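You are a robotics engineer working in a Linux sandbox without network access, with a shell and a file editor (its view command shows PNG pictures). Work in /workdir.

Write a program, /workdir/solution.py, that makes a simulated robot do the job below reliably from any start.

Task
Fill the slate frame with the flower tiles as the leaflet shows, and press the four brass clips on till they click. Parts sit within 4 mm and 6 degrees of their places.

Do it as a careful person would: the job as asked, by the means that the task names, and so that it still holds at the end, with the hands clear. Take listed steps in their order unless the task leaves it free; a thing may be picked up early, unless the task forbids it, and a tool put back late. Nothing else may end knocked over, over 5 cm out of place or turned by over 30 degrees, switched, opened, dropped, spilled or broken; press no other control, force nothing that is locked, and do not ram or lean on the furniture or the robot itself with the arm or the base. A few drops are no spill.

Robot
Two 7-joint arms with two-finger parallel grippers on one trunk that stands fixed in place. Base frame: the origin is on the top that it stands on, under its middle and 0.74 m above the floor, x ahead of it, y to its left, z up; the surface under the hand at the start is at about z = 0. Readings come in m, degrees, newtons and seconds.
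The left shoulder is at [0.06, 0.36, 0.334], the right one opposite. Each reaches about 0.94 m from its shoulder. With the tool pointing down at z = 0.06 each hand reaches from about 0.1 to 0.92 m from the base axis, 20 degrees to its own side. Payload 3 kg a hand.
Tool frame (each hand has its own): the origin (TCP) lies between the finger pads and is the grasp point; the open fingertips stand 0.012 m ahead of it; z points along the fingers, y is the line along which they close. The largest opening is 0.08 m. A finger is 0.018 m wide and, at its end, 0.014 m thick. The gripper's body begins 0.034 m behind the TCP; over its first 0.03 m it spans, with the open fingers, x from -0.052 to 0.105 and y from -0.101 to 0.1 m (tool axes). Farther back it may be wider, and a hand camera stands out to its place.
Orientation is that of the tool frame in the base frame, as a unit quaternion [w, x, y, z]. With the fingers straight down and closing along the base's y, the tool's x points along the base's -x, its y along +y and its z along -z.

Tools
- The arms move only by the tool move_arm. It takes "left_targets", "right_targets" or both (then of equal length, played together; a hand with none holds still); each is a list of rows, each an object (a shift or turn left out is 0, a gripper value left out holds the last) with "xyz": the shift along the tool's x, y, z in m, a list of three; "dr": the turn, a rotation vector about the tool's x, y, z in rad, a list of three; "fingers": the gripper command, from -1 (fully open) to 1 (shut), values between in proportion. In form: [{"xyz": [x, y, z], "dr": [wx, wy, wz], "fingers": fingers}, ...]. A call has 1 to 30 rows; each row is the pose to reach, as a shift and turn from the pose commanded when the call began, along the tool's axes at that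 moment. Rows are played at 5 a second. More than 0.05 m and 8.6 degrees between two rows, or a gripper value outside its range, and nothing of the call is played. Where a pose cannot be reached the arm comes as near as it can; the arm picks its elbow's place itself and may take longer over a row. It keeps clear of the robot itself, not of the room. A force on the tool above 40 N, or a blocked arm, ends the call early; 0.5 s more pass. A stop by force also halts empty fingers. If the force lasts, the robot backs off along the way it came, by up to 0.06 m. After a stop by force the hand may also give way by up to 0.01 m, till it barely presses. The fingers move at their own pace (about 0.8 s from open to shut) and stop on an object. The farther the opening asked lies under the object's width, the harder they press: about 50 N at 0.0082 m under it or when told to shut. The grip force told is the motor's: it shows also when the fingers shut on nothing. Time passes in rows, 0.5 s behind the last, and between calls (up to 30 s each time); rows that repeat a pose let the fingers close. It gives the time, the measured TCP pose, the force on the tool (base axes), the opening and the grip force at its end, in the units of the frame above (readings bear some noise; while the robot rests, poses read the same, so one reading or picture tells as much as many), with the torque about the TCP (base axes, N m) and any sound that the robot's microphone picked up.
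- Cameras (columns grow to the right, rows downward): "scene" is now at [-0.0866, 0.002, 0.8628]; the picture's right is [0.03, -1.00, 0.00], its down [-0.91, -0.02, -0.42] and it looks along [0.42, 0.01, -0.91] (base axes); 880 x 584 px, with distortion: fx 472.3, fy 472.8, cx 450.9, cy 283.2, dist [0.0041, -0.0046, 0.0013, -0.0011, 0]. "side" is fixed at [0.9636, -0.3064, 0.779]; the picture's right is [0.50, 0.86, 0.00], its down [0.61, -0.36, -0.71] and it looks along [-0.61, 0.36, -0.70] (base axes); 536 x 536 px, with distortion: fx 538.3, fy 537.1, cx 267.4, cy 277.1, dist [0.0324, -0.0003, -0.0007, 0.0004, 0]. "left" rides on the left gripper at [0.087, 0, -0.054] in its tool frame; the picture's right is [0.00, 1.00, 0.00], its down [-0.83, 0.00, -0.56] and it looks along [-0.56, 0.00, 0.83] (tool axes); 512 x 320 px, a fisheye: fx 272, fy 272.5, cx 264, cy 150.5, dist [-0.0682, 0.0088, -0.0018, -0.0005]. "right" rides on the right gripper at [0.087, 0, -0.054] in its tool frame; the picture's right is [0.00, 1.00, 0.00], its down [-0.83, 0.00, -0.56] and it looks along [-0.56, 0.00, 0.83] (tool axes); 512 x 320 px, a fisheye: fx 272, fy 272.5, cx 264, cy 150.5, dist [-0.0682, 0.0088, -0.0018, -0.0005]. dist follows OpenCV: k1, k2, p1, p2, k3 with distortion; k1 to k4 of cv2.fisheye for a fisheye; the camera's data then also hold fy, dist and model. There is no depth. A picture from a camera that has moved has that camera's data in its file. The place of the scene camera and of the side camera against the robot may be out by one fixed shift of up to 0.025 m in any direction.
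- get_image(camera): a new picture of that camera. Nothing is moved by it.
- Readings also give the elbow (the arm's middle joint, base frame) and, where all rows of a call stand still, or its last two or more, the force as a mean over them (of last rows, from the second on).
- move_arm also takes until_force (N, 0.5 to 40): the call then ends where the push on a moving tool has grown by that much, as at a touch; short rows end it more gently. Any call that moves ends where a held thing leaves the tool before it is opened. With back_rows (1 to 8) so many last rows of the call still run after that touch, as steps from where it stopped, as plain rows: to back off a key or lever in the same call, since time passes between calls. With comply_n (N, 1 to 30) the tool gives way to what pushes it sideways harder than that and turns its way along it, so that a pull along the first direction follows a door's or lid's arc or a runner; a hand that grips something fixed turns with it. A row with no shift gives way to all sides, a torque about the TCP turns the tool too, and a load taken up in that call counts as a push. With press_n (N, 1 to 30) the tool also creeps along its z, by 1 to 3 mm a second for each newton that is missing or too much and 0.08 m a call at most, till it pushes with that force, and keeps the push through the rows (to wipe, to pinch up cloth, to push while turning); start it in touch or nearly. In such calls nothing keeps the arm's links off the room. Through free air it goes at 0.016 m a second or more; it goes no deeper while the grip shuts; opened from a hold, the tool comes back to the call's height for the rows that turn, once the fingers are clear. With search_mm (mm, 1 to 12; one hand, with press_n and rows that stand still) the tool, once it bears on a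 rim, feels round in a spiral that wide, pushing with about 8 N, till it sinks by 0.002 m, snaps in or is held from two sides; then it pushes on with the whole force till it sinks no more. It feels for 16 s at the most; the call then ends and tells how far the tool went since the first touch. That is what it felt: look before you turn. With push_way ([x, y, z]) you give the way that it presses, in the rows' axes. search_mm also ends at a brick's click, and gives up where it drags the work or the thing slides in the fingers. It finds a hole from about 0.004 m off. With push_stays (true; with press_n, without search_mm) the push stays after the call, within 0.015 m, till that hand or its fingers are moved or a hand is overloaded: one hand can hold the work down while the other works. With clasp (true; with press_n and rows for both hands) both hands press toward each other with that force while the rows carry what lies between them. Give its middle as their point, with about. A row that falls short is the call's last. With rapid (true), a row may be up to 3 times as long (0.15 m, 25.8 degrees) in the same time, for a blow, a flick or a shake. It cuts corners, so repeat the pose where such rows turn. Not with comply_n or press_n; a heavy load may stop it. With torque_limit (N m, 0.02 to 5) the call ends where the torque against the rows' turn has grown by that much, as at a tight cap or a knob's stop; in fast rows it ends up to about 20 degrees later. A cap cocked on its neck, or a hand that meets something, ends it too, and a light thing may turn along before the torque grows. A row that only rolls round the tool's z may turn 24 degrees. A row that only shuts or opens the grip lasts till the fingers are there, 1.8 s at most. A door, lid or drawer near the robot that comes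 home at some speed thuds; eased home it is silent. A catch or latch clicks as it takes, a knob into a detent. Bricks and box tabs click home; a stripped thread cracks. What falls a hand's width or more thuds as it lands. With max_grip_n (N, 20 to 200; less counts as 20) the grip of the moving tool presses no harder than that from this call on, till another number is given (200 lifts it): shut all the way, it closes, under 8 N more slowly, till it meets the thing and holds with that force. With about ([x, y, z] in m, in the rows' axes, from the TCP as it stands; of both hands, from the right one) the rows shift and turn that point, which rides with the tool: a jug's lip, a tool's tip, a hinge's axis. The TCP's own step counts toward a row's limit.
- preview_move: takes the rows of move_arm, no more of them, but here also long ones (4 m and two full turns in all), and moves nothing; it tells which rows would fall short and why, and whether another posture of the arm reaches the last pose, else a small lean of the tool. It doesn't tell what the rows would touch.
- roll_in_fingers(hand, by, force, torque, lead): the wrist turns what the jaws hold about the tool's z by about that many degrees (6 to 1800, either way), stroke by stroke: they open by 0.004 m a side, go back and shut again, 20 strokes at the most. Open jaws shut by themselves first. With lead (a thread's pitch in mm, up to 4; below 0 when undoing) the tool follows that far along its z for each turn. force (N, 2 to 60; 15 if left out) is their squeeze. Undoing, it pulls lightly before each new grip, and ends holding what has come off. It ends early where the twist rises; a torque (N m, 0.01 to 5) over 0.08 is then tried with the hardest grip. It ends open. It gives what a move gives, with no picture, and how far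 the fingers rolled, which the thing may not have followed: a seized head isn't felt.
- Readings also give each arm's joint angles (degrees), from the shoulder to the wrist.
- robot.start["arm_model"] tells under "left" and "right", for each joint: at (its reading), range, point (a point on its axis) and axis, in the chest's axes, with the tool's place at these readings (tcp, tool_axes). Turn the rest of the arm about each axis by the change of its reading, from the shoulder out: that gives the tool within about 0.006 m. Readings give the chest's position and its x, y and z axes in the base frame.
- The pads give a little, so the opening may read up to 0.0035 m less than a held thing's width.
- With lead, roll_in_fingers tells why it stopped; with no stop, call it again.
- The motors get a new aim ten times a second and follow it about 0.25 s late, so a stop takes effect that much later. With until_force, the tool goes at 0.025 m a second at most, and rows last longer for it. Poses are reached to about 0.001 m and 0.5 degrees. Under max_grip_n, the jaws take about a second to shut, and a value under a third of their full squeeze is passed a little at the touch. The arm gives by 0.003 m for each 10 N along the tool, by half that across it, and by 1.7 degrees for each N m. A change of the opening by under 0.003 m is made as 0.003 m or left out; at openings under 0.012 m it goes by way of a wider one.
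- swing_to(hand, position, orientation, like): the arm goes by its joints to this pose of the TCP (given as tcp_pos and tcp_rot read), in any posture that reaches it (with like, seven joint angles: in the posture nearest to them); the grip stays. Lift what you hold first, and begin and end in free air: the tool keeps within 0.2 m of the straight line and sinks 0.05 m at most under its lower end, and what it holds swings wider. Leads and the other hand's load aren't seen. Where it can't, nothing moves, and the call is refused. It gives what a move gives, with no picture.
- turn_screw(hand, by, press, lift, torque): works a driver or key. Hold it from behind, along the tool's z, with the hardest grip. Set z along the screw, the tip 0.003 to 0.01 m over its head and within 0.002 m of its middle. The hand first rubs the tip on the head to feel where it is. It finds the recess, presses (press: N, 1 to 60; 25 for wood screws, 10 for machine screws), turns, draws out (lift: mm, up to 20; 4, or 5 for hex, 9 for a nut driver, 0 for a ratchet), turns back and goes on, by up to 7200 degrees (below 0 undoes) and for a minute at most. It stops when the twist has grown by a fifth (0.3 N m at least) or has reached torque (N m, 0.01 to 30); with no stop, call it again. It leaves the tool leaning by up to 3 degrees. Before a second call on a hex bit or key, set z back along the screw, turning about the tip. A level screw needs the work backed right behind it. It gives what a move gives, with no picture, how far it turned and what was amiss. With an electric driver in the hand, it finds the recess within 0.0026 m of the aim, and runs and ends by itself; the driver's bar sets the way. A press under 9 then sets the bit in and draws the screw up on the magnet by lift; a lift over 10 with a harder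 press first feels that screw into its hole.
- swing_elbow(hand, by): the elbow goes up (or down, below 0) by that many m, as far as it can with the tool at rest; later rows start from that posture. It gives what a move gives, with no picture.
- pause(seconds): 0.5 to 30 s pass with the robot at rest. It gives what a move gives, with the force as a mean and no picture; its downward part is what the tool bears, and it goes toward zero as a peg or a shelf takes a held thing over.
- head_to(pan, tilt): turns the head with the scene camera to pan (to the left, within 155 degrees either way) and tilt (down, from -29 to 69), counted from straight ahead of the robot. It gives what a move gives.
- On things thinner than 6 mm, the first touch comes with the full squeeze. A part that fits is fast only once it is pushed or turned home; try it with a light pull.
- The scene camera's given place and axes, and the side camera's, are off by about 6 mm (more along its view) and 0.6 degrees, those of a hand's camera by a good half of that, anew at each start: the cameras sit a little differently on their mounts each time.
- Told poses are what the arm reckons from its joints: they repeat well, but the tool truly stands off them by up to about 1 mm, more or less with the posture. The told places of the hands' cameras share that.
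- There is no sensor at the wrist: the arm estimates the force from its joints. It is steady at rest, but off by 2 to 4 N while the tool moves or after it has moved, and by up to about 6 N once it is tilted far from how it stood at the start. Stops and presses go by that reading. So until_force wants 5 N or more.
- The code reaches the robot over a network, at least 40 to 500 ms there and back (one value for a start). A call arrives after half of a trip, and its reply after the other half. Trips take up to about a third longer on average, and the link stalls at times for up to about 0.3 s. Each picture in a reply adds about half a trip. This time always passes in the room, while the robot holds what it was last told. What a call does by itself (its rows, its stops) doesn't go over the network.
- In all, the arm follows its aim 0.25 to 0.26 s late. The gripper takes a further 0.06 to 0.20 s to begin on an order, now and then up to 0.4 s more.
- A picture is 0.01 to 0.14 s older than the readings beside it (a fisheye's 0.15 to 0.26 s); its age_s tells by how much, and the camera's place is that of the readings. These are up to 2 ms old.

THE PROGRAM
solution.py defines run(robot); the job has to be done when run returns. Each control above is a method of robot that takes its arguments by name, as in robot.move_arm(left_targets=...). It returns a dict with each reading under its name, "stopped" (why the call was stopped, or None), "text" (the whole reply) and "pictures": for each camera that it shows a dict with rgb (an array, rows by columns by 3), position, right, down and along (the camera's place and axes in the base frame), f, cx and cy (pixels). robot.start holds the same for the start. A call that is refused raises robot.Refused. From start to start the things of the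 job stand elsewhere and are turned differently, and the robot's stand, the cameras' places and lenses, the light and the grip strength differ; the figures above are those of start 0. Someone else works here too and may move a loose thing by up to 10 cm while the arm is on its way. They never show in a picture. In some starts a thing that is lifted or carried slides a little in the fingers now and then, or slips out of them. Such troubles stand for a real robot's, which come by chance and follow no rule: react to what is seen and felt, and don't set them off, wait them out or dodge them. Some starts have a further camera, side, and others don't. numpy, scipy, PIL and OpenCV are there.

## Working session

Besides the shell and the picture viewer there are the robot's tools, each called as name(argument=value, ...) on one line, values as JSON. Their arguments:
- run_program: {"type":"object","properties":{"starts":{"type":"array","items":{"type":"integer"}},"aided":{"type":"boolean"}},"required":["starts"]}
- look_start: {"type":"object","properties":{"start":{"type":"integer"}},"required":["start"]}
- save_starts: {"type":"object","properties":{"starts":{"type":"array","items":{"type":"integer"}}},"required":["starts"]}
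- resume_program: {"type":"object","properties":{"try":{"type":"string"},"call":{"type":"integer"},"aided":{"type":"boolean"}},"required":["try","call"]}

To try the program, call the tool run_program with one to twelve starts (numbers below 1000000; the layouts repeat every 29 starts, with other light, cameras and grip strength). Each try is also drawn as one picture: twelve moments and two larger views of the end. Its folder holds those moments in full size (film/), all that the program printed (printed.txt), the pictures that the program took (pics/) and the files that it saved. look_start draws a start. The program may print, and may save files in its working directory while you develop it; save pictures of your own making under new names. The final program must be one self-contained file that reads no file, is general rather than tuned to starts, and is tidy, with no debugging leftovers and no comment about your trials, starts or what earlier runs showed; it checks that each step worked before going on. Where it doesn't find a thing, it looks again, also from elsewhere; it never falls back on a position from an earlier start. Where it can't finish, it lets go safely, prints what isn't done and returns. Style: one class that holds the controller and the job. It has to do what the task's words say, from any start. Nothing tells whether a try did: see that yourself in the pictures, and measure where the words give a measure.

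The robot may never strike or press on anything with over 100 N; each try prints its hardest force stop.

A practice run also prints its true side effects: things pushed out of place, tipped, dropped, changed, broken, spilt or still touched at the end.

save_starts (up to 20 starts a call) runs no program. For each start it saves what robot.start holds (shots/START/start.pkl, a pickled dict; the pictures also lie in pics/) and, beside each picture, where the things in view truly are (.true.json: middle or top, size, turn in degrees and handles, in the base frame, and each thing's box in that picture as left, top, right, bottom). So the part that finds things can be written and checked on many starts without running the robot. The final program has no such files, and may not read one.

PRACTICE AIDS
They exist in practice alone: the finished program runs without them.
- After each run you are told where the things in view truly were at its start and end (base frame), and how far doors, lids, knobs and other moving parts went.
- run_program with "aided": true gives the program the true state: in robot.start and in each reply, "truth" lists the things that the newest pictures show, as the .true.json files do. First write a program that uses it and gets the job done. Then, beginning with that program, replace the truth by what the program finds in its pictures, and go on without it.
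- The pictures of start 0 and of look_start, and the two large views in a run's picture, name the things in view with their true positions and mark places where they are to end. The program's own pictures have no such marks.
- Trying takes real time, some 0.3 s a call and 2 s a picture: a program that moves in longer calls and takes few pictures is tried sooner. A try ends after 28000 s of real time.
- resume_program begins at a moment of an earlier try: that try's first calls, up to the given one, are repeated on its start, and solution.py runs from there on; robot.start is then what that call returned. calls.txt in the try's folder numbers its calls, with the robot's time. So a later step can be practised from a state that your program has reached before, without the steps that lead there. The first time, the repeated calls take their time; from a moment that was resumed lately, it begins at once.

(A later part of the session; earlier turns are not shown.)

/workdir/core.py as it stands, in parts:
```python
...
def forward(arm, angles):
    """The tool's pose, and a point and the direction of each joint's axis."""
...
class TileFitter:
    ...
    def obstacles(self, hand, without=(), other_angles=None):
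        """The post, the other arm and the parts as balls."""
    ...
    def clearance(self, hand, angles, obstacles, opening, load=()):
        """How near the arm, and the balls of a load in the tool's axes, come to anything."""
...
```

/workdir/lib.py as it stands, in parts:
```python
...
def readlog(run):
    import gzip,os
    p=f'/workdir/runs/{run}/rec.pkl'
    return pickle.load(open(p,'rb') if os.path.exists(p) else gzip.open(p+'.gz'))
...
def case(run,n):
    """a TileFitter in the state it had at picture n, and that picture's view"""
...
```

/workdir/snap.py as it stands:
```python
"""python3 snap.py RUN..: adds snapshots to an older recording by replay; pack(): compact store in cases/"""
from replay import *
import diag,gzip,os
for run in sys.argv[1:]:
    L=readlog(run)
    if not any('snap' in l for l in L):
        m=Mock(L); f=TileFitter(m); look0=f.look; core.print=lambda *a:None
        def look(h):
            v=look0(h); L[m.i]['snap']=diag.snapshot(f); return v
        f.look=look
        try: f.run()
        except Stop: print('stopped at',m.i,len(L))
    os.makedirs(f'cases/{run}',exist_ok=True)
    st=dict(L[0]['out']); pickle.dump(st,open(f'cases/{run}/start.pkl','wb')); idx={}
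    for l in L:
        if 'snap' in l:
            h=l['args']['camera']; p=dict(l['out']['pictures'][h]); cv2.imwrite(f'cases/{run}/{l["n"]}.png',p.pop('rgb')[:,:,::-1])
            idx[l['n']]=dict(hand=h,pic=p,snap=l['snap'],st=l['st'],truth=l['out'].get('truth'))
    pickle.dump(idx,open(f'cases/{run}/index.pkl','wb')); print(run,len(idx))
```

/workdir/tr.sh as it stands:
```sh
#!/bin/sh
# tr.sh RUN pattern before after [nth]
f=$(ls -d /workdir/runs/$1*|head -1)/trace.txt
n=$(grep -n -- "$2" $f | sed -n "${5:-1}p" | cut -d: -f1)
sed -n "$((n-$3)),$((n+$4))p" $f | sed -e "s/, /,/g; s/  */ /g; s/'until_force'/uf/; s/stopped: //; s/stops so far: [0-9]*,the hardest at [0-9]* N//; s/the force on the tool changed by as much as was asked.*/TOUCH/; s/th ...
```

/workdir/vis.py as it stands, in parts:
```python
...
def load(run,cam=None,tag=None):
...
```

run_program(starts=[60,67,75,76,78,80,85,86], aided=true)

```text
start 60: the program ran to its end; ended at 995 s after 466 calls; force stops 1, the hardest at 40 N; side effects: none; picture: runs/029_start60/film.png
truly, at the start (base frame, m): slate frame middle [0.32, -0.07, 0.028], turned -90.0 degrees; green flower tile middle [0.18, -0.425, 0.021], turned 46.0 degrees; yellow flower tile middle [0.369, 0.125, 0.026], turned -125.0 degrees; blue flower tile middle [0.363, -0.274, 0.028], turned 0.0 degrees; pink flower tile middle [0.172, 0.246, 0.014], turned 94.0 degrees; red flower tile middle [0.218, -0.273, 0.026], turned 19.0 degrees; teal flower tile middle [0.431, 0.307, 0.028], turned -80.0 degrees; orange flower tile middle [0.167, -0.027, 0.014], turned -56.0 degrees; purple flower tile middle [0.42, -0.424, 0.028], turned -80.0 degrees; brass clip middle [0.467, 0.076, 0.02], turned 35.0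 degrees; brass clip middle [0.489, -0.033, 0.02], turned 84.0 degrees; brass clip middle [0.454, -0.136, 0.02], turned -176.0 degrees; brass clip middle [0.456, 0.148, 0.02], turned 144.0 degrees; rubber stamp middle [0.848, -0.26, 0.179], turned -90.0 degrees; tile panel leaflet middle [0.652, -0.07, 0.133], turned -90.0 degrees; ink pad middle [0.888, -0.17, 0.147], turned 0.0 degrees
truly, at the end (base frame, m): slate frame middle [0.32, -0.07, 0.028], turned -90.0 degrees; green flower tile middle [0.296, 0.011, 0.044], turned -90.0 degrees; yellow flower tile middle [0.296, -0.044, 0.042], turned -90.0 degrees; blue flower tile middle [0.296, -0.098, 0.044], turned -90.0 degrees; pink flower tile middle [0.297, -0.151, 0.042], turned -90.0 degrees; red flower tile middle [0.344, 0.011, 0.042], turned -90.0 degrees; teal flower tile middle [0.344, -0.043, 0.044], turned -89.0 degrees; orange flower tile middle [0.345, -0.1, 0.042], turned -90.0 degrees; purple flower tile middle [0.348, -0.152, 0.044], turned -90.0 degrees; brass clip middle [0.256, -0.014, 0.045], turned -10.0 degrees; brass clip middle [0.384, -0.014, 0.045], turned 52.0 degrees; brass clip middle [0.384, -0.126, 0.045], turned 19.0 degrees; brass clip middle [0.256, -0.126, 0.045], turned -37.0 degrees
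red: no clear way was found
red: the arm was stopped on its way
All tiles and clips are fitted.

start 67: the program ran to its end; ended at 652 s after 432 calls; force stops 0; side effects: none; picture: runs/029_start67/film.png
truly, at the start (base frame, m): slate frame middle [0.314, -0.077, 0.028], turned -90.0 degrees; green flower tile middle [0.182, -0.453, 0.022], turned -159.0 degrees; yellow flower tile middle [0.363, 0.117, 0.026], turned -125.0 degrees; blue flower tile middle [0.451, -0.281, 0.028], turned 74.0 degrees; pink flower tile middle [0.221, 0.315, 0.026], turned 149.0 degrees; red flower tile middle [0.2, -0.295, 0.026], turned -176.0 degrees; teal flower tile middle [0.361, 0.256, 0.028], turned -56.0 degrees; orange flower tile middle [0.216, 0.121, 0.026], turned -123.0 degrees; purple flower tile middle [0.385, -0.478, 0.028], turned 24.0 degrees; brass clip middle [0.464, 0.089, 0.02], turned 169.0 degrees; brass clip middle [0.45, 0.143, 0.02], turned 61.0 degrees; brass clip middle [0.491, 0.036, 0.02], turned 169.0 degrees; brass clip middle [0.493, -0.029, 0.02], turned -9.0 degrees; rubber stamp middle [0.848, -0.26, 0.179], turned -90.0 degrees; tile panel leaflet middle [0.651, -0.088, 0.133], turned -91.0 degrees; ink pad middle [0.888, -0.17, 0.147], turned 0.0 degrees
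truly, at the end (base frame, m): slate frame middle [0.314, -0.077, 0.028], turned -90.0 degrees; green flower tile middle [0.29, 0.004, 0.044], turned -91.0 degrees; yellow flower tile middle [0.289, -0.05, 0.042], turned -90.0 degrees; blue flower tile middle [0.29, -0.105, 0.044], turned -90.0 degrees; pink flower tile middle [0.29, -0.157, 0.042], turned -90.0 degrees; red flower tile middle [0.338, 0.003, 0.042], turned -91.0 degrees; teal flower tile middle [0.338, -0.05, 0.044], turned -90.0 degrees; orange flower tile middle [0.338, -0.105, 0.042], turned -90.0 degrees; purple flower tile middle [0.341, -0.158, 0.044], turned -90.0 degrees; brass clip middle [0.25, -0.021, 0.045], turned 77.0 degrees; brass clip middle [0.249, -0.133, 0.045], turned 152.0 degrees; brass clip middle [0.377, -0.134, 0.045], turned 17.0 degrees; brass clip middle [0.378, -0.022, 0.045], turned 107.0 degrees
All tiles and clips are fitted.

start 75: the program ran to its end; ended at 828 s after 476 calls; force stops 0; side effects: none; picture: runs/029_start75/film.png
truly, at the start (base frame, m): slate frame middle [0.32, -0.07, 0.028], turned -90.0 degrees; green flower tile middle [0.235, -0.388, 0.028], turned 133.0 degrees; yellow flower tile middle [0.369, 0.125, 0.026], turned -125.0 degrees; blue flower tile middle [0.363, -0.274, 0.028], turned 0.0 degrees; pink flower tile middle [0.287, 0.26, 0.026], turned 153.0 degrees; red flower tile middle [0.198, -0.285, 0.023], turned 122.0 degrees; teal flower tile middle [0.411, 0.275, 0.028], turned 121.0 degrees; orange flower tile middle [0.167, 0.179, 0.014], turned -68.0 degrees; purple flower tile middle [0.343, -0.482, 0.028], turned 10.0 degrees; brass clip middle [0.467, -0.231, 0.02], turned 93.0 degrees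; brass clip middle [0.479, 0.044, 0.02], turned 154.0 degrees; brass clip middle [0.497, 0.1, 0.02], turned 141.0 degrees; brass clip middle [0.521, -0.083, 0.02], turned -116.0 degrees; tile panel leaflet middle [0.652, -0.07, 0.133], turned -90.0 degrees; rubber stamp middle [0.848, -0.26, 0.179], turned -90.0 degrees; panel ware board middle [0.375, -0.07, 0.006], turned -90.0 degrees
truly, at the end (base frame, m): slate frame middle [0.32, -0.07, 0.028], turned -90.0 degrees; green flower tile middle [0.296, 0.01, 0.044], turned -90.0 degrees; yellow flower tile middle [0.296, -0.044, 0.042], turned -90.0 degrees; blue flower tile middle [0.296, -0.099, 0.044], turned -90.0 degrees; pink flower tile middle [0.297, -0.151, 0.042], turned -90.0 degrees; red flower tile middle [0.344, 0.01, 0.042], turned -90.0 degrees; teal flower tile middle [0.345, -0.043, 0.044], turned -90.0 degrees; orange flower tile middle [0.344, -0.099, 0.042], turned -90.0 degrees; purple flower tile middle [0.348, -0.151, 0.044], turned -90.0 degrees; brass clip middle [0.384, -0.126, 0.045], turned -87.0 degrees; brass clip middle [0.384, -0.014, 0.045], turned -72.0 degrees; brass clip middle [0.256, -0.014, 0.045], turned -52.0 degrees; brass clip middle [0.256, -0.126, 0.045], turned -115.0 degrees
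All tiles and clips are fitted.

start 76: the program ran to its end; ended at 763 s after 459 calls; force stops 0; side effects: none; picture: runs/029_start76/film.png
truly, at the start (base frame, m): slate frame middle [0.32, -0.12, 0.028], turned -90.0 degrees; green flower tile middle [0.241, -0.447, 0.028], turned -108.0 degrees; yellow flower tile middle [0.435, 0.081, 0.026], turned -123.0 degrees; blue flower tile middle [0.498, -0.321, 0.028], turned 129.0 degrees; pink flower tile middle [0.247, 0.191, 0.026], turned -154.0 degrees; red flower tile middle [0.188, -0.325, 0.022], turned -68.0 degrees; teal flower tile middle [0.386, 0.229, 0.028], turned -155.0 degrees; orange flower tile middle [0.178, 0.074, 0.02], turned -122.0 degrees; purple flower tile middle [0.458, -0.434, 0.028], turned 121.0 degrees; brass clip middle [0.473, -0.24, 0.02], turned -103.0 degrees; brass clip middle [0.395, -0.34, 0.02], turned -54.0 degrees; brass clip middle [0.501, -0.124, 0.02], turned -23.0 degrees; brass clip middle [0.438, -0.174, 0.02], turned 35.0 degrees; tile panel leaflet middle [0.652, -0.12, 0.133], turned -90.0 degrees; ink pad middle [0.888, -0.22, 0.147], turned 0.0 degrees; panel ware board middle [0.375, -0.12, 0.006], turned -90.0 degrees
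truly, at the end (base frame, m): slate frame middle [0.32, -0.12, 0.028], turned -90.0 degrees; green flower tile middle [0.296, -0.042, 0.044], turned -90.0 degrees; yellow flower tile middle [0.296, -0.095, 0.042], turned -90.0 degrees; blue flower tile middle [0.295, -0.15, 0.044], turned -90.0 degrees; pink flower tile middle [0.296, -0.201, 0.042], turned -90.0 degrees; red flower tile middle [0.344, -0.041, 0.042], turned -91.0 degrees; teal flower tile middle [0.345, -0.094, 0.044], turned -90.0 degrees; orange flower tile middle [0.345, -0.15, 0.042], turned -90.0 degrees; purple flower tile middle [0.348, -0.202, 0.044], turned -90.0 degrees; brass clip middle [0.256, -0.064, 0.045], turned 122.0 degrees; brass clip middle [0.256, -0.176, 0.045], turned -173.0 degrees; brass clip middle [0.384, -0.064, 0.045], turned 81.0 degrees; brass clip middle [0.384, -0.176, 0.045], turned 35.0 degrees
All tiles and clips are fitted.

start 78: the program ran to its end; ended at 776 s after 433 calls; force stops 0; side effects: none; picture: runs/029_start78/film.png
truly, at the start (base frame, m): slate frame middle [0.32, -0.07, 0.028], turned -90.0 degrees; green flower tile middle [0.201, -0.36, 0.026], turned -106.0 degrees; yellow flower tile middle [0.369, 0.125, 0.026], turned -125.0 degrees; blue flower tile middle [0.431, -0.277, 0.028], turned 42.0 degrees; pink flower tile middle [0.164, 0.234, 0.014], turned 39.0 degrees; red flower tile middle [0.169, -0.06, 0.014], turned 30.0 degrees; teal flower tile middle [0.36, 0.277, 0.028], turned -26.0 degrees; orange flower tile middle [0.255, 0.319, 0.026], turned -2.0 degrees; purple flower tile middle [0.433, -0.387, 0.028], turned -135.0 degrees; brass clip middle [0.522, 0.028, 0.02], turned -78.0 degrees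; brass clip middle [0.519, 0.08, 0.02], turned 176.0 degrees; brass clip middle [0.518, -0.123, 0.02], turned 25.0 degrees; brass clip middle [0.522, -0.04, 0.02], turned 163.0 degrees; rubber stamp middle [0.848, -0.26, 0.179], turned -90.0 degrees; tile panel leaflet middle [0.652, -0.07, 0.133], turned -90.0 degrees; ink pad middle [0.888, -0.17, 0.147], turned 0.0 degrees
truly, at the end (base frame, m): slate frame middle [0.32, -0.07, 0.028], turned -90.0 degrees; green flower tile middle [0.296, 0.009, 0.044], turned -90.0 degrees; yellow flower tile middle [0.296, -0.044, 0.042], turned -90.0 degrees; blue flower tile middle [0.295, -0.098, 0.044], turned -90.0 degrees; pink flower tile middle [0.297, -0.151, 0.042], turned -90.0 degrees; red flower tile middle [0.343, 0.01, 0.042], turned -90.0 degrees; teal flower tile middle [0.344, -0.042, 0.044], turned -90.0 degrees; orange flower tile middle [0.344, -0.098, 0.042], turned -90.0 degrees; purple flower tile middle [0.347, -0.151, 0.044], turned -90.0 degrees; brass clip middle [0.256, -0.014, 0.045], turned 12.0 degrees; brass clip middle [0.256, -0.126, 0.045], turned 175.0 degrees; brass clip middle [0.384, -0.126, 0.045], turned -155.0 degrees; brass clip middle [0.384, -0.014, 0.045], turned -17.0 degrees
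All tiles and clips are fitted.

start 80: the program ran to its end; ended at 1341 s after 725 calls; force stops 3, the hardest at 40 N; side effects: none; picture: runs/029_start80/film.png
truly, at the start (base frame, m): slate frame middle [0.24, -0.15, 0.028], turned 119.0 degrees; green flower tile middle [0.201, -0.535, 0.026], turned -55.0 degrees; yellow flower tile middle [0.476, 0.013, 0.026], turned -144.0 degrees; blue flower tile middle [0.363, -0.374, 0.028], turned 0.0 degrees; pink flower tile middle [0.226, 0.192, 0.026], turned 144.0 degrees; red flower tile middle [0.193, -0.416, 0.022], turned -163.0 degrees; teal flower tile middle [0.385, 0.183, 0.028], turned -51.0 degrees; orange flower tile middle [0.174, 0.052, 0.014], turned 1.0 degrees; purple flower tile middle [0.383, -0.558, 0.028], turned -173.0 degrees; brass clip middle [0.491, -0.102, 0.02], turned -67.0 degrees; brass clip middle [0.517, -0.208, 0.02], turned 144.0 degrees; brass clip middle [0.445, -0.319, 0.02], turned -156.0 degrees; brass clip middle [0.478, -0.159, 0.02], turned 91.0 degrees; tile panel leaflet middle [0.658, -0.123, 0.133], turned -89.0 degrees; panel ware board middle [0.375, -0.17, 0.006], turned -90.0 degrees
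truly, at the end (base frame, m): slate frame middle [0.283, -0.161, 0.028], turned 117.0 degrees; green flower tile middle [0.339, -0.222, 0.044], turned 117.0 degrees; yellow flower tile middle [0.316, -0.173, 0.042], turned 116.0 degrees; blue flower tile middle [0.291, -0.124, 0.044], turned 117.0 degrees; pink flower tile middle [0.268, -0.078, 0.042], turned 117.0 degrees; red flower tile middle [0.298, -0.244, 0.042], turned 117.0 degrees; teal flower tile middle [0.273, -0.196, 0.044], turned 117.0 degrees; orange flower tile middle [0.248, -0.146, 0.042], turned 117.0 degrees; purple flower tile middle [0.222, -0.1, 0.044], turned 117.0 degrees; brass clip middle [0.315, -0.082, 0.045], turned -161.0 degrees; brass clip middle [0.2, -0.139, 0.045], turned -172.0 degrees; brass clip middle [0.251, -0.239, 0.045], turned 110.0 degrees; brass clip middle [0.365, -0.182, 0.045], turned -17.0 degrees
green: it lies otherwise than was thought
pink: it slipped out of the fingers
All tiles and clips are fitted.

start 85: the program ran to its end; ended at 894 s after 497 calls; force stops 1, the hardest at 40 N; side effects: none; picture: runs/029_start85/film.png
truly, at the start (base frame, m): slate frame middle [0.32, -0.17, 0.028], turned -90.0 degrees; green flower tile middle [0.198, -0.495, 0.025], turned -85.0 degrees; yellow flower tile middle [0.337, 0.044, 0.026], turned -114.0 degrees; blue flower tile middle [0.363, -0.374, 0.028], turned 0.0 degrees; pink flower tile middle [0.19, 0.021, 0.022], turned 34.0 degrees; red flower tile middle [0.193, -0.369, 0.022], turned -147.0 degrees; teal flower tile middle [0.365, 0.238, 0.028], turned -177.0 degrees; orange flower tile middle [0.167, 0.152, 0.014], turned -26.0 degrees; purple flower tile middle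 [0.415, -0.565, 0.028], turned 146.0 degrees; brass clip middle [0.482, -0.338, 0.02], turned -148.0 degrees; brass clip middle [0.445, -0.1, 0.02], turned -44.0 degrees; brass clip middle [0.463, 0.007, 0.02], turned 75.0 degrees; brass clip middle [0.507, -0.151, 0.02], turned -49.0 degrees; tile panel leaflet middle [0.659, -0.157, 0.133], turned -91.0 degrees; panel ware board middle [0.375, -0.17, 0.006], turned -90.0 degrees
truly, at the end (base frame, m): slate frame middle [0.32, -0.17, 0.028], turned -90.0 degrees; green flower tile middle [0.296, -0.09, 0.044], turned -90.0 degrees; yellow flower tile middle [0.296, -0.144, 0.042], turned -90.0 degrees; blue flower tile middle [0.295, -0.198, 0.044], turned -90.0 degrees; pink flower tile middle [0.297, -0.251, 0.042], turned -90.0 degrees; red flower tile middle [0.344, -0.09, 0.042], turned -90.0 degrees; teal flower tile middle [0.345, -0.143, 0.044], turned -90.0 degrees; orange flower tile middle [0.344, -0.199, 0.042], turned -89.0 degrees; purple flower tile middle [0.347, -0.251, 0.044], turned -90.0 degrees; brass clip middle [0.256, -0.226, 0.045], turned -148.0 degrees; brass clip middle [0.384, -0.114, 0.045], turned -134.0 degrees; brass clip middle [0.256, -0.114, 0.045], turned 0.0 degrees; brass clip middle [0.384, -0.226, 0.045], turned 115.0 degrees
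All tiles and clips are fitted.

start 86: the program ran to its end; ended at 814 s after 434 calls; force stops 0; side effects: none; picture: runs/029_start86/film.png
truly, at the start (base frame, m): slate frame middle [0.32, -0.07, 0.028], turned -90.0 degrees; green flower tile middle [0.23, -0.456, 0.028], turned 174.0 degrees; yellow flower tile middle [0.389, 0.144, 0.026], turned -104.0 degrees; blue flower tile middle [0.363, -0.274, 0.028], turned 0.0 degrees; pink flower tile middle [0.195, 0.297, 0.023], turned -61.0 degrees; red flower tile middle [0.199, -0.276, 0.024], turned 117.0 degrees; teal flower tile middle [0.366, 0.312, 0.028], turned -134.0 degrees; orange flower tile middle [0.249, 0.198, 0.026], turned -112.0 degrees; purple flower tile middle [0.442, -0.419, 0.028], turned 127.0 degrees; brass clip middle [0.455, 0.057, 0.02], turned -104.0 degrees; brass clip middle [0.452, -0.244, 0.02], turned -92.0 degrees; brass clip middle [0.478, -0.179, 0.02], turned -112.0 degrees; brass clip middle [0.485, 0.109, 0.02], turned -96.0 degrees; tile panel leaflet middle [0.652, -0.07, 0.133], turned -90.0 degrees; rubber stamp middle [0.848, -0.26, 0.179], turned -90.0 degrees; panel ware board middle [0.375, -0.07, 0.006], turned -90.0 degrees
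truly, at the end (base frame, m): slate frame middle [0.32, -0.07, 0.028], turned -90.0 degrees; green flower tile middle [0.297, 0.011, 0.044], turned -90.0 degrees; yellow flower tile middle [0.296, -0.044, 0.042], turned -90.0 degrees; blue flower tile middle [0.296, -0.099, 0.044], turned -90.0 degrees; pink flower tile middle [0.297, -0.151, 0.042], turned -90.0 degrees; red flower tile middle [0.344, 0.011, 0.042], turned -90.0 degrees; teal flower tile middle [0.345, -0.042, 0.044], turned -90.0 degrees; orange flower tile middle [0.344, -0.098, 0.042], turned -90.0 degrees; purple flower tile middle [0.348, -0.152, 0.044], turned -90.0 degrees; brass clip middle [0.384, -0.014, 0.045], turned 46.0 degrees; brass clip middle [0.256, -0.126, 0.045], turned -62.0 degrees; brass clip middle [0.384, -0.126, 0.045], turned -129.0 degrees; brass clip middle [0.256, -0.014, 0.045], turned -126.0 degrees
All tiles and clips are fitted.
```

```bash
cd /workdir; for s in 60 80 85; do echo == $s; grep -n "passed its limit\|stopped (" runs/029_start$s/trace.txt | sed -e 's/, /,/g; s/  */ /g' | cut -c1-210; done; W=190 ./tr.sh 029_start60 "no clear way" 12 50
```

```text
== 60
175:129 295.1 swing r [0.5978,-0.2826,0.2072] F [-0.7,0.6,0.4] w 0.0438 0.1 stops so far: 1,the hardest at 40 N | stopped (right hand): the force on the tool passed its limit at 40 N (the readings are from afte
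== 80
63:50 96.7 move_ r [0.3388,-0.1728,0.0499] F [0.6,0.7,-1.1] w 0.0056 51.1 {'until_force': 32} stops so far: 1,the hardest at 40 N | stopped in row 10 (right hand): the force on the tool passed its limit at 40 N
129:103 203.6 move_ r [0.3507,-0.1763,0.0498] F [0.5,1.2,0.4] w 0.0056 51.0 {'until_force': 32} stops so far: 2,the hardest at 40 N | stopped in row 9 (right hand): the force on the tool passed its limit at 40 
195:156 308.8 move_ r [0.3582,-0.1791,0.0499] F [0.3,1.5,0.8] w 0.0056 51.1 {'until_force': 32} stops so far: 3,the hardest at 40 N | stopped in row 7 (right hand): the force on the tool passed its limit at 40 
== 85
659:489 877.0 move_ l [0.2569,-0.2265,0.053] F [-0.3,1.2,2.2] w 0.016 38.1 heard: snap | stops so far: 1,the hardest at 40 N | stopped in row 3 (left hand): the force on the tool passed its limit at 40 N (the r
80 180.9 move_ r [0.3496,-0.0437,0.0521] F [-0.1,0.3,-0.4] w 0.0364 0.0 
81 183.5 move_ r [0.3493,-0.0441,0.117] F [0.2,0.1,0.0] w 0.0364 0.0 
82 185.6 move_ r [0.3494,-0.044,0.1168] F [0.0,0.1,0.0] w 0.0 30.2 
pic 83
# follow_frame 0.0s sup 0.94 doubt [0.13 0.13 0.09] at [319.76 -69.9 ] -89.97 ERR [-0.2 0.1 0.5] dyaw 0.0 tilt 0/0
seat teal 1.0 [-0.2 0.2 -0. -0. -0. 0.4]
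84 190.3 swing r [0.3805,-0.6424,0.1888] F [0.0,1.2,-1.1] w 0.0 30.1 
85 194.1 swing r [-0.2034,-0.6738,0.2607] F [-0.5,-1.3,-0.5] w 0.0 30.1 
# plan 0.1s red
plan red ('left',210,0)
87 196.6 move_ l [-0.2032,0.6749,0.2597] F [-0.5,0.9,1.4] w 0.0442 0.0 
# take diag AttributeError("'NoneType' object has no attribute 'name'")
PRINT red: no clear way was found
88 203.3 move_ r [-0.2035,-0.6741,0.2603] F [-0.4,-0.8,-0.3] w 0.0798 0.0 
89 207.0 swing r [0.3621,-0.6294,0.2101] F [0.0,-1.0,-0.6] w 0.0798 0.1 
90 210.6 swing r [0.3366,-0.0803,0.1622] F [0.5,0.5,0.4] w 0.0798 0.0 
pic 91
92 213.8 swing r [0.3352,-0.0575,0.1619] F [-1.1,-0.5,-1.4] w 0.0798 0.0 
pic 93
94 217.1 swing r [0.3129,-0.0507,0.1621] F [0.8,-0.7,-0.3] w 0.0798 0.1 
pic 95
96 220.7 swing r [0.2996,-0.0689,0.1623] F [1.8,0.3,-1.6] w 0.0798 0.0 
pic 97
98 224.6 swing r [0.3076,-0.0859,0.1625] F [0.5,-0.4,0.3] w 0.0798 0.0 
pic 99
# follow_frame 0.0s sup 1.00 doubt [0.19 0.13 0.1 ] at [319.96 -69.91] -89.94 ERR [-0. 0.1 0.5] dyaw 0.1 tilt 0/0
check teal 0.9 [ 0.1 -0. -0.4 1.1 0.6 0.7]
100 229.8 swing r [0.3595,-0.6198,0.2058] F [0.7,0.8,-1.6] w 0.0798 0.0 
101 233.4 swing r [-0.2035,-0.6741,0.2602] F [0.9,-0.1,-1.2] w 0.0798 0.2 
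# plan 0.4s red
plan red ('left',180,-12)
103 235.6 move_ l [-0.2032,0.6749,0.2597] F [-0.7,0.7,1.3] w 0.0442 0.1 
104 238.7 swing l [0.1533,0.8248,0.2653] F [-0.2,0.9,1.2] w 0.0442 0.1 
105 241.4 swing l [0.5376,0.606,0.2592] F [-0.6,0.9,1.1] w 0.0442 0.0 
106 244.0 swing l [0.6044,0.1169,0.2437] F [0.9,1.7,1.4] w 0.0442 0.1 
107 246.6 swing l [0.2257,-0.2678,0.2199] F [0.4,2.1,0.9] w 0.0442 0.2 
108 248.2 swing l [0.2269,-0.2677,0.0993] F [0.1,1.5,2.4] w 0.0442 0.1 
pic 109
# find_again 0.2s red lastsup 0.81 ERR [ 0.1 -0.1 0.5] dyaw 0.3 tilt 0/0
110 251.6 move_ l [0.2199,-0.2692,0.0671] F [-0.2,0.0,2.4] w 0.0442 0.0 {uf: 12} 
pic 111
# find_again 0.1s red lastsup 0.99 ERR [ 0.2 -0.2 0.5] dyaw 0.2 tilt 0/0
112 254.9 move_ l [0.2131,-0.2717,0.0356] F [0.8,0.2,0.7] w 0.0442 0.2 {uf: 12} 
113 256.9 move_ l [0.2133,-0.2717,0.0359] F [0.7,1.1,2.1] w 0.0271 44.1 
pic 114
# take 0.7s red sup 0.85 held [ 5.52 -0.76 23.44] head 179.8 tilt 12.2 ERR [0.6 1.1 0.3] dyaw 0.3 tilt 0/0
115 260.5 move_ l [0.2144,-0.2714,0.0978] F [0.7,0.0,-0.4] w 0.0271 43.7 
# free_spot 0.1s 
117 264.5 swing l [0.2815,0.1894,0.0974] F [0.5,0.1,0.9] w 0.0271 43.7 
118 267.0 move_ l [0.2806,0.19,0.0613] F [0.3,1.6,1.0] w 0.0271 43.7 {uf: 9} 
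119 269.8 move_ l [0.2807,0.1898,0.0359] F [1.1,0.9,0.5] w 0.0271 44.1 {uf: 9} stopped in row 8 (left hand): TOUCH
120 272.1 move_ l [0.2807,0.1898,0.0358] F [1.1,1.1,1.1] w 0.0362 0.0 
121 274.6 move_ l [0.2918,0.1838,0.0999] F [-0.2,1.3,-0.2] w 0.0362 0.0 
122 276.7 move_ l [0.2919,0.1838,0.0997] F [0.0,1.5,-0.3] w 0.0 32.6 
123 280.8 swing l [0.3089,0.6206,0.1714] F [1.2,0.2,0.9] w 0.0 32.1 
124 284.2 swing l [-0.2034,0.6741,0.2605] F [0.1,1.0,0.5] w 0.0 31.9 
# plan 0.1s red
plan red ('right',210,0)
126 286.9 move_ r [-0.2036,-0.674,0.2602] F [0.7,0.4,-1.5] w 0.0438 0.1 
127 290.0 swing r [0.135,-0.813,0.2488] F [-0.6,0.5,-0.2] w 0.0438 0.0 
128 292.6 swing r [0.4946,-0.6211,0.2286] F [-0.7,-0.6,-0.8] w 0.0438 0.0 
129 295.1 swing r [0.5978,-0.2826,0.2072] F [-0.7,0.6,0.4] w 0.0438 0.1  | stopped (right hand): LIMIT
# take diag AttributeError("'NoneType' object has no attribute 'name'")
```

```bash
cd /workdir && for r in runs/028_* runs/029_*; do echo $r $(grep -B1 "heard: snap" $r/trace.txt | grep -v "heard\|^--\|gap" | sed 's/.*F \[\([^]]*\)\].*/\1/' | awk -F, '{printf "%.0f ", $3}'); done; W=150 ./tr.sh 029_start85 "heard: snap" 12 3 4; grep -n "^12[789] \|^129" runs/029_start60/calls.txt | cut -c1-400
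```

```text
runs/028_start39 24 16 24 27
runs/028_start40 27 26 2 30
runs/028_start43 24 18 21 30
runs/028_start53 28 26 25 26
runs/029_start60 24 17 5
runs/029_start67 23 23 17
runs/029_start75 28 23 26 26
runs/029_start76 25 24 12 13
runs/029_start78 19 21 30 23
runs/029_start80 24 21 19 11
runs/029_start85 24 27 27 33
runs/029_start86 22 23 10 17
pic 479
# follow_frame 0.0s sup 1.00 doubt [0.26 0.18 0.11] at [ 320.54 -169.26] -89.71 ERR [0.5 0.7 0.4] dyaw 0.3 tilt 0/0
480 864.6 move_ l [0.2584,-0.2265,0.065] F [-1.2,-0.3,2.0] w 0.016 38.4 {uf: 9} 
481 866.6 move_ l [0.2573,-0.2265,0.0544] F [-2.8,1.6,2.8] w 0.016 37.8 {uf: 9} stopped in row 6 (left hand): TOUCH
gap clip 4 [-0.7 0. 2.5] 0.002506196267884203
482 867.8 move_ l [0.2573,-0.2266,0.0544] F [-5.4,4.6,7.2] w 0.016 37.7 
483 869.1 move_ l [0.2573,-0.2266,0.0543] F [-6.2,6.9,11.7] w 0.016 37.7 
484 870.2 move_ l [0.2573,-0.2267,0.0542] F [-6.9,9.3,16.2] w 0.016 38.4 
485 871.7 move_ l [0.2573,-0.2268,0.0542] F [-7.7,11.5,20.7] w 0.016 37.6 
486 872.9 move_ l [0.2573,-0.2268,0.0541] F [-8.3,10.8,24.0] w 0.016 38.1 
487 874.4 move_ l [0.2573,-0.227,0.0539] F [-7.2,14.6,28.6] w 0.016 38.7 
488 875.6 move_ l [0.2573,-0.227,0.0539] F [-8.1,16.4,33.0] w 0.016 38.0 
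489 877.0 move_ l [0.2569,-0.2265,0.053] F [-0.3,1.2,2.2] w 0.016 38.1 heard: snap |  | stopped in row 3 (left hand): LIMIT
490 878.6 move_ l [0.2568,-0.2265,0.053] F [0.5,1.5,1.2] w 0.025 0.2 
491 880.8 move_ l [0.2568,-0.227,0.1172] F [0.6,1.4,-0.3] w 0.025 0.1 
492 882.7 move_ l [0.2568,-0.227,0.1172] F [0.7,1.3,-0.3] w 0.0 29.7 
127:127 290.0 s swing_to
128:128 292.6 s swing_to
129:129 295.1 s swing_to
```

```bash
cd /workdir && W=150 ./tr.sh 029_start80 "passed its limit" 14 4 1; W=150 ./tr.sh 029_start80 "passed its limit" 8 4 2; W=150 ./tr.sh 029_start80 "passed its limit" 8 4 3;  grep -c . runs/029_start80/trace.txt; grep "calibrate\|until_force': 32" runs/029_start80/trace.txt | cut -c1-170
```

```text
38 78.4 swing r [0.2564,-0.1604,0.1617] F [1.6,-1.5,0.8] w 0.0 39.4 
pic 39
40 80.5 swing r [0.2557,-0.1378,0.162] F [1.5,-0.2,0.5] w 0.0 39.0 
pic 41
42 82.9 swing r [0.2331,-0.1317,0.1621] F [2.6,0.6,0.9] w 0.0 39.7 
pic 43
# calibrate 0.3s right sup 0.99 mount [-0.09 2.2 8.69 -0.62 0.29 0.12] ERR [0.8 0.2 0.6] dyaw -0.6 tilt 0/0
44 85.2 move_ r [0.2332,-0.1316,0.1621] F [2.6,0.6,0.9] w 0.029 0.1 
45 86.6 swing r [0.3242,-0.1691,0.1149] F [1.1,0.1,0.5] w 0.029 0.0 
pic 46
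# follow_frame 0.0s sup 1.00 doubt [0.17 0.13 0.1 ] at [ 240.87 -149.89] 118.60 ERR [0.9 0.1 0.6] dyaw -0.4 tilt 0/0
47 89.6 move_ r [0.3241,-0.1688,0.0699] F [1.0,0.6,0.0] w 0.029 0.0 {uf: 9} 
48 92.3 move_ r [0.3241,-0.1685,0.0498] F [1.4,0.1,1.6] w 0.029 0.1 {uf: 12} 
49 94.0 move_ r [0.324,-0.1685,0.05] F [0.4,-0.4,1.1] w 0.0056 50.8 
50 96.7 move_ r [0.3388,-0.1728,0.0499] F [0.6,0.7,-1.1] w 0.0056 51.1 {uf: 32}  | stopped in row 10 (right hand): LIMIT
51 98.4 move_ r [0.3388,-0.1728,0.0498] F [0.1,1.2,-1.1] w 0.0286 0.0 
52 100.3 move_ r [0.3385,-0.1732,0.0954] F [-0.3,-0.4,0.1] w 0.0286 0.2 
53 103.5 swing r [0.317,-0.6462,0.1688] F [2.3,0.8,-0.1] w 0.0286 0.1 
54 106.7 swing r [-0.2034,-0.6745,0.2599] F [1.5,1.4,-0.1] w 0.0286 0.0 
# calibrate 0.4s right sup 0.98 mount [-0.03 2.29 8.7 -0.68 0.27 0.1 ] ERR [0.7 0. 0.5] dyaw -0.1 tilt 0/0
97 191.1 move_ r [0.2692,-0.1168,0.2017] F [0.4,0.9,-1.0] w 0.029 0.1 
98 193.5 swing r [0.3386,-0.1727,0.1154] F [1.2,0.8,0.7] w 0.029 0.0 
pic 99
# follow_frame 0.0s sup 1.00 doubt [0.18 0.14 0.11] at [ 255.38 -152.83] 118.15 ERR [0.4 0.2 0.5] dyaw 0.2 tilt 0/0
100 196.5 move_ r [0.3385,-0.1723,0.07] F [1.7,0.6,1.3] w 0.029 0.0 {uf: 9} 
101 199.4 move_ r [0.3385,-0.1717,0.0504] F [1.7,1.6,1.1] w 0.029 0.1 {uf: 12} 
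102 201.1 move_ r [0.3386,-0.1718,0.0505] F [1.9,1.7,0.9] w 0.0056 50.8 
103 203.6 move_ r [0.3507,-0.1763,0.0498] F [0.5,1.2,0.4] w 0.0056 51.0 {uf: 32}  | stopped in row 9 (right hand): LIMIT
104 205.2 move_ r [0.3507,-0.1763,0.0498] F [0.2,0.8,0.3] w 0.0286 0.1 
105 207.2 move_ r [0.3506,-0.176,0.096] F [1.5,1.3,-1.3] w 0.0286 0.0 
106 210.3 swing r [0.3151,-0.6529,0.1697] F [1.5,0.7,-0.2] w 0.0286 0.0 
107 213.4 swing r [-0.2037,-0.6741,0.2605] F [1.8,-0.8,-0.3] w 0.0286 0.0 
# calibrate 0.4s right sup 0.98 mount [ 0.04 2.27 8.87 -0.68 0.26 -0.04] ERR [ 1.1 -0.2 0.5] dyaw 0.2 tilt 0/0
150 297.0 move_ r [0.2829,-0.1201,0.2019] F [1.7,0.0,-0.1] w 0.029 0.1 
151 299.3 swing r [0.3506,-0.1769,0.115] F [1.1,2.1,0.2] w 0.029 0.0 
pic 152
# follow_frame 0.0s sup 0.97 doubt [0.18 0.13 0.11] at [ 268. -156.01] 117.49 ERR [ 1. -0. 0.5] dyaw 0.5 tilt 0/0
153 302.3 move_ r [0.3502,-0.1768,0.0699] F [0.1,2.0,1.0] w 0.029 0.1 {uf: 9} 
154 305.1 move_ r [0.3503,-0.1762,0.0501] F [1.8,0.4,2.1] w 0.029 0.1 {uf: 12} 
155 306.7 move_ r [0.3505,-0.1762,0.0501] F [1.9,0.4,1.9] w 0.0056 50.9 
156 308.8 move_ r [0.3582,-0.1791,0.0499] F [0.3,1.5,0.8] w 0.0056 51.1 {uf: 32}  | stopped in row 7 (right hand): LIMIT
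157 310.5 move_ r [0.3582,-0.1791,0.0498] F [-0.1,1.2,0.7] w 0.0286 0.1 
158 312.4 move_ r [0.3573,-0.1792,0.0959] F [1.2,0.0,-1.1] w 0.0286 0.1 
159 315.5 swing r [0.3146,-0.6572,0.1706] F [2.5,1.1,0.2] w 0.0286 0.1 
160 318.6 swing r [-0.2037,-0.674,0.26] F [1.2,0.5,0.7] w 0.0286 0.1 
970
# calibrate 0.5s left sup 0.97 mount [ 3.7  -0.67  2.16 -0.26 -0.02 -0.07] ERR [-0.1 -0.4  0.5] dyaw -0.5 tilt 0/0
# calibrate 0.3s right sup 0.99 mount [-0.09  2.2   8.69 -0.62  0.29  0.12] ERR [0.8 0.2 0.6] dyaw -0.6 tilt 0/0
50 96.7 move_ r [0.3388, -0.1728, 0.0499] F [0.6, 0.7, -1.1] w 0.0056 51.1 {'until_force': 32} stops so far: 1, the hardest at 40 N | stopped in row 10 (right hand): the 
# calibrate 0.5s left sup 0.97 mount [ 3.79 -0.56  2.33 -0.25 -0.04 -0.08] ERR [-0.2 -0.7  0.5] dyaw 0.0 tilt 0/0
# calibrate 0.4s right sup 0.98 mount [-0.03  2.29  8.7  -0.68  0.27  0.1 ] ERR [0.7 0.  0.5] dyaw -0.1 tilt 0/0
103 203.6 move_ r [0.3507, -0.1763, 0.0498] F [0.5, 1.2, 0.4] w 0.0056 51.0 {'until_force': 32} stops so far: 2, the hardest at 40 N | stopped in row 9 (right hand): the 
# calibrate 0.5s left sup 0.98 mount [ 3.87 -0.63  2.15 -0.28 -0.05 -0.08] ERR [ 0.1 -0.8  0.5] dyaw 0.2 tilt 0/0
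# calibrate 0.4s right sup 0.98 mount [ 0.04  2.27  8.87 -0.68  0.26 -0.04] ERR [ 1.1 -0.2  0.5] dyaw 0.2 tilt 0/0
156 308.8 move_ r [0.3582, -0.1791, 0.0499] F [0.3, 1.5, 0.8] w 0.0056 51.1 {'until_force': 32} stops so far: 3, the hardest at 40 N | stopped in row 7 (right hand): the 
# calibrate 0.5s left sup 0.98 mount [ 3.88 -0.44  2.16 -0.25 -0.07 -0.1 ] ERR [-0.3  0.1  0.5] dyaw -0.4 tilt 0/0
# calibrate 0.5s right sup 0.97 mount [-0.22  2.29  8.72 -0.65  0.32 -0.05] ERR [0.9 0.7 0.5] dyaw -0.2 tilt 0/0
209 414.0 move_ r [0.3658, -0.1814, 0.05] F [-13.1, 3.2, 4.1] w 0.0056 50.9 {'until_force': 32} stops so far: 3, the hardest at 40 N
# calibrate 0.6s left sup 0.98 mount [ 3.87 -0.57  2.03 -0.25 -0.03 -0.09] ERR [ 0.2 -0.8  0.5] dyaw -0.5 tilt 0/0
# calibrate 0.5s right sup 0.98 mount [-0.29  2.14  8.67 -0.67  0.36 -0.11] ERR [ 1.3 -0.3  0.5] dyaw -0.4 tilt 0/0
```

```bash
cd /workdir && python3 snap.py 029_start60 | tail -1; sed -n 1,24p lib.py; cat > e5.py <<'E'
from lib import *
import gzip,pickle
L=pickle.load(gzip.open('runs/029_start60/rec.pkl.gz'))
L=L['log'] if isinstance(L,dict) else L
for e in L:
    if isinstance(e,dict) and e.get('n') in (127,128,129,130): print({k:(v if k not in('reply','snap') else '') for k,v in e.items()}); print(e['reply']['text'][:900] if e['n']==129 else '')
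print(type(L),L[3].keys())
E
python3 e5.py | cut -c1-1200; W=190 ./tr.sh 029_start60 "passed its limit" 0 12
```

```text
029_start60 110
import pickle,time,sys
from core import *
from dev import q2R
np.set_printoptions(precision=2,suppress=True,linewidth=200)
U=np.array([1e3]*3+[57.3]*3)
def readlog(run):
    import gzip,os
    p=f'/workdir/runs/{run}/rec.pkl'
    return pickle.load(open(p,'rb') if os.path.exists(p) else gzip.open(p+'.gz'))
def views(L,errs=None):
    s=L[0]['out']; M={h:inverse(pose(s[h+'_tcp_pos'],q2R(s[h+'_tcp_rot'])))@camera_pose(s['pictures'][h]) for h in HANDS}; V={}
    for l in L:
        if l['call']=='get_image' and l['args']['camera'] in HANDS:
            h=l['args']['camera']; v=make_view(h,l['out']['pictures'][h],M[h],(errs or {}).get(h,np.zeros(6)),l['st'][h+'_grip_width'])
            v.hand=h; v.truth=l['out'].get('truth'); v.tag=l['tag']; v.n=l['n']; V[l['n']]=v
    return V
def true_pose(t):
    n=t['name'].split()[0]
    if n in CELLS:
        mid=(OUTLINES[n].min(0)+OUTLINES[n].max(0))/2
        return level([*t['centre'][:2],t['centre'][2]-t['size'][2]/2],t['yaw'])@pose([*-mid,0])
    return level([*t['centre'][:2],t['centre'][2]-t['size'][2]/2],t['yaw'])
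def tru(T,n): return [t for t in T if n in t['name']]
def overlay(v,results,Z=3,gain=1.,amp=10):
{'call': 'swing_to', 'args': {'hand': 'right', 'position': [np.float64(0.13466260474757674), np.float64(-0.8130078338967817), np.float64(0.2489574610528122)], 'orientation': [np.float64(-0.0021671153412099412), np.float64(0.4432344934175526), np.float64(0.8963976877645954), np.float64(-0.0031101167615466686)], 'like': [np.float64(-77.44347221521873), np.float64(-8.5884261620812), np.float64(-3.075222424386412), np.float64(141.84143668703828), np.float64(-1.2004172120707401), np.float64(46.596816858946035), np.float64(-27.044880495117763)]}, 'out': {'stopped': None, 'text': 'time_s: 290.0\nleft_tcp_pos: [-0.203, 0.6743, 0.2604]\nleft_tcp_rot: [0.002, 0.906, -0.423, 0.0]\nleft_contact_force: [0.2, 1.0, 0.3]\nleft_torque: [0.06, 0.04, -0.07]\nleft_grip_width: 0.0\nleft_grasp_force: 32.3\nleft_joint angles: [-126.5, -18.2, -3.4, 149.7, -1.7, 48.6, 1.4]\nleft_elbow: [0.068, 0.34, 0.6601]\nright_tcp_pos: [0.135, -0.813, 0.2488]\nright_tcp_rot: [-0.003, 0.441, 0.897, -0.002]\nright_contact_force: [-0.6, 0.5, -0.2]\nright_torque: [-0.02, -0.06, 0.12]\nright_grip_width: 0.0438\nright_grasp_force: 0.0\nright_joint angles: [-77.3, -8.5, -3.3, 141.7, -1.1, 46.7, -27.3]\nright_elbow: [0.063, -0

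{'call': 'swing_to', 'args': {'hand': 'right', 'position': [np.float64(0.4941024230007524), np.float64(-0.621701098167187), np.float64(0.22834410843599795)], 'orientation': [np.float64(-0.002959170814610231), np.float64(-0.21570469864786276), np.float64(0.9764440599776834), np.float64(-0.004441173676306752)], 'like': [np.float64(-28.886944430437467), np.float64(1.1231476758376), np.float64(-2.0504448487728246), np.float64(133.88287337407658), np.float64(-0.8008344241414804), np.float64(44.89363371789208), np.float64(-55.28976099023552)]}, 'out': {'stopped': None, 'text': 'time_s: 292.6\nleft_tcp_pos: [-0.2032, 0.6744, 0.2604]\nleft_tcp_rot: [0.002, 0.906, -0.423, 0.0]\nleft_contact_force: [0.3, 1.1, 0.3]\nleft_torque: [0.06, 0.05, -0.07]\nleft_grip_width: 0.0\nleft_grasp_force: 32.2\nleft_joint angles: [-126.5, -18.2, -3.4, 149.7, -1.7, 48.6, 1.4]\nleft_elbow: [0.068, 0.3409, 0.66]\nright_tcp_pos: [0.4946, -0.6211, 0.2286]\nright_tcp_rot: [-0.004, -0.216, 0.976, -0.005]\nright_contact_force: [-0.7, -0.6, -0.8]\nright_torque: [0.06, 0.24, 0.11]\nright_grip_width: 0.0438\nright_grasp_force: 0.0\nright_joint angles: [-47.4, 1.2, 16.5, 133.8, -1.6, 45.1, -54.7]\nright_elbow: [0.1349, -

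{'call': 'swing_to', 'args': {'hand': 'right', 'position': [np.float64(0.5825253586509352), np.float64(-0.18236854474940767), np.float64(0.19965100098011784)], 'orientation': [np.float64(-0.005183848912440397), np.float64(0.7789372984268166), np.float64(-0.6270404354141424), np.float64(-0.007078501651355057)], 'like': [np.float64(10.413055569562534), np.float64(10.873147675837599), np.float64(8.249555151227176), np.float64(125.88287337407661), np.float64(-0.8008344241414804), np.float64(43.29363371789208), np.float64(-83.23976099023552)]}, 'out': {'stopped': 'stopped (right hand): the force on the tool passed its limit at 40 N (the readings are from after the stop); the commanded pose is now the measured one', 'text': 'time_s: 295.1\nleft_tcp_pos: [-0.2032, 0.6745, 0.2606]\nleft_tcp_rot: [0.002, 0.906, -0.423, 0.0]\nleft_contact_force: [-0.6, 0.7, 0.3]\nleft_torque: [-0.21, 0.09, -0.08]\nleft_grip_width: 0.0\nleft_grasp_force: 31.9\nleft_joint angles: [-126.4, -18.2, -3.5, 149.6, -1.8, 48.6, 1.4]\nleft_elbow: [0.0679, 0.3401, 0.6597]\nright_tcp_pos: [0.5978, -0.2826, 0.2072]\nright_tcp_rot: [0.0, -0.683, 0.731, 0.006]\nright_contact_force: [-0.7, 0.6, 0.4]\nright_torque: [0.23, -0.
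129 295.1 swing r [0.5978,-0.2826,0.2072] F [-0.7,0.6,0.4] w 0.0438 0.1  | stopped (right hand): LIMIT
# take diag AttributeError("'NoneType' object has no attribute 'name'")
PRINT red: the arm was stopped on its way
130 297.2 move_ r [0.5979,-0.2834,0.2075] F [-0.7,0.3,0.6] w 0.0798 0.0 
131 301.7 swing r [0.3371,-0.0806,0.1623] F [0.5,-0.5,-0.9] w 0.0798 0.0 
pic 132
133 305.0 swing r [0.3352,-0.0576,0.1615] F [-1.0,0.2,-1.8] w 0.0798 0.2 
pic 134
135 308.3 swing r [0.3134,-0.0512,0.1615] F [1.2,-0.6,-1.3] w 0.0798 0.0 
pic 136
137 311.9 swing r [0.2998,-0.0694,0.1625] F [1.8,-0.1,-0.6] w 0.0798 0.0 
pic 138
139 315.7 swing r [0.3079,-0.0856,0.1624] F [-0.4,0.2,-0.5] w 0.0798 0.0 Traceback (most recent call last):
  File "/workdir/e5.py", line 6, in <module>
    if isinstance(e,dict) and e.get('n') in (127,128,129,130): print({k:(v if k not in('reply','snap') else '') for k,v in e.items()}); print(e['reply']['text'][:900] if e['n']==129 else '')
                                                                                                                                              ~^^^^^^^^^
KeyError: 'reply'
```

```bash
cd /workdir && cat > e5.py <<'E'
from lib import *
L=readlog('029_start60'); E={e['n']:e for e in L if 'n' in e}
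f,v=case('028_start53',599); f,v=case('029_start60',114)
f.load=None; f.readings.update(E[128]['out']); arm=f.arms['right']
print('foot',f.leaflet[0,3])
a=np.radians(E[128]['out']['right_joint angles']); b=np.radians(E[129]['args']['like']); ob=f.obstacles('right')
for t in np.linspace(0,1,11):
    q=a+(b-a)*t; print('%.1f'%t,forward(arm,q)[0][:3,3].round(3)*1e3,'%.3f'%f.clearance('right',q,ob,.044))
q=np.radians(E[129]['out']['right_joint angles']); print('stop',np.degrees(q),f.clearance('right',q,ob,.044))
print(E[129]['out']['text'][-700:])
print([ (t['name'],t['centre'],t['size']) for t in L[0]['out']['truth'] if 'tile' not in t['name'] or 'leaf' in t['name']][-4:])
E
python3 e5.py | cut -c1-700
```

```text
foot 0.5598084432673893
0.0 [ 494. -622.  228.] 0.152
0.1 [ 519. -585.  226.] 0.121
0.2 [ 542. -546.  224.] 0.094
0.3 [ 560. -504.  221.] 0.070
0.4 [ 576. -461.  218.] 0.052
0.5 [ 587. -416.  216.] 0.037
0.6 [ 594. -370.  213.] 0.027
0.7 [ 598. -324.  210.] 0.022
0.8 [ 597. -276.  206.] 0.022
0.9 [ 592. -229.  203.] 0.024
1.0 [ 583. -182.  200.] 0.029
stop [ -3.1   9.1  11.3 127.   -1.9  44.5 -76.7] 0.021089986115271797
-3.5, 149.6, -1.8, 48.6, 1.4]
left_elbow: [0.0679, 0.3401, 0.6597]
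right_tcp_pos: [0.5978, -0.2826, 0.2072]
right_tcp_rot: [0.0, -0.683, 0.731, 0.006]
right_contact_force: [-0.7, 0.6, 0.4]
right_torque: [0.23, -0.13, -0.08]
right_grip_width: 0.0438
right_grasp_force: 0.1
right_joint angles: [-3.1, 9.1, 11.3, 127.0, -1.9, 44.5, -76.7]
right_elbow: [0.1899, -0.3509, 0.6331]
chest position: [-0.0, -0.0, 0.334]
chest axes: [[1.0, 0.0001, 0.0], [-0.0001, 1.0, 0.0], [0.0, 0.0, 1.0]]
head pan, tilt: [-18.1, 66.3]
stops so far: 1, the hardest at 40 N
stopped (right hand): the force on the tool passed its limit at 40 N (the readings are from after the stop); the commanded pose is now the measured one
[('brass clip', [0.456, 0.148, 0.02], [0.03, 0.03, 0.016]), ('rubber stamp', [0.848, -0.26, 0.179], [0.062, 0.032, 0.078]), ('tile panel leaflet', [0.652, -0.07, 0.133], [0.42, 0.193, 0.265]), ('ink pad', [0.888, -0.17, 0.147], [0.09, 0.06, 0.014])]
```

View /workdir/start0/pics/000_side.png

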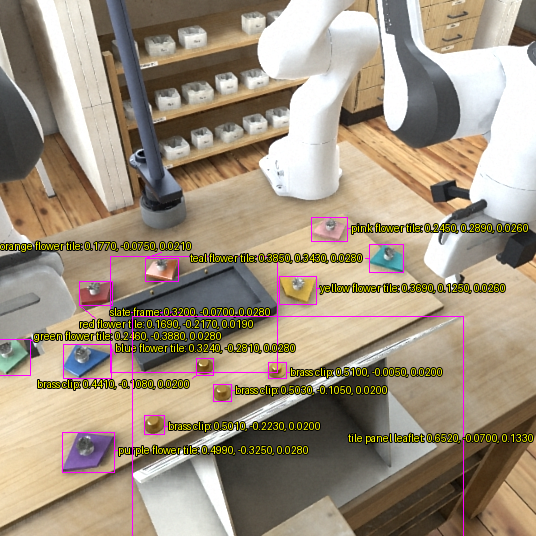

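```bash
cd /workdir && cat > e6.py <<'E'
import json,numpy as np,cv2,pickle
s=pickle.load(open('shots/0/start.pkl','rb'))
I=[]
for cam in ('scene','side'):
    p=s['pictures'][cam]; R=np.array([p['right'],p['down'],p['along']]); K=np.array([[p['f'],0,p['cx']],[0,p['fy'],p['cy']],[0,0,1]])
    im=cv2.resize(p['rgb'][:,:,::-1].copy(),None,fx=1.5,fy=1.5)
    def pr(P): return (cv2.projectPoints(np.array(P,float),cv2.Rodrigues(R)[0],-R@np.array(p['position']),K,np.array(p['dist']))[0][:,0]*1.5).round().astype(int)
    for sl,c in ((.72,(0,0,255)),(.6,(0,255,0)),(.45,(255,0,0))):
        cv2.polylines(im,[pr([(.5555,-.28,0),(.5555+sl*.265,-.28,.265),(.5555+sl*.265,.14,.265),(.5555,.14,0)])],True,c,1)
    I.append(im[:804,:1100] if cam=='scene' else im)
cv2.imwrite('v/a.png',np.hstack([I[0][:804,300:],I[1]]))
E
python3 e6.py
```

```text
(no output)
```

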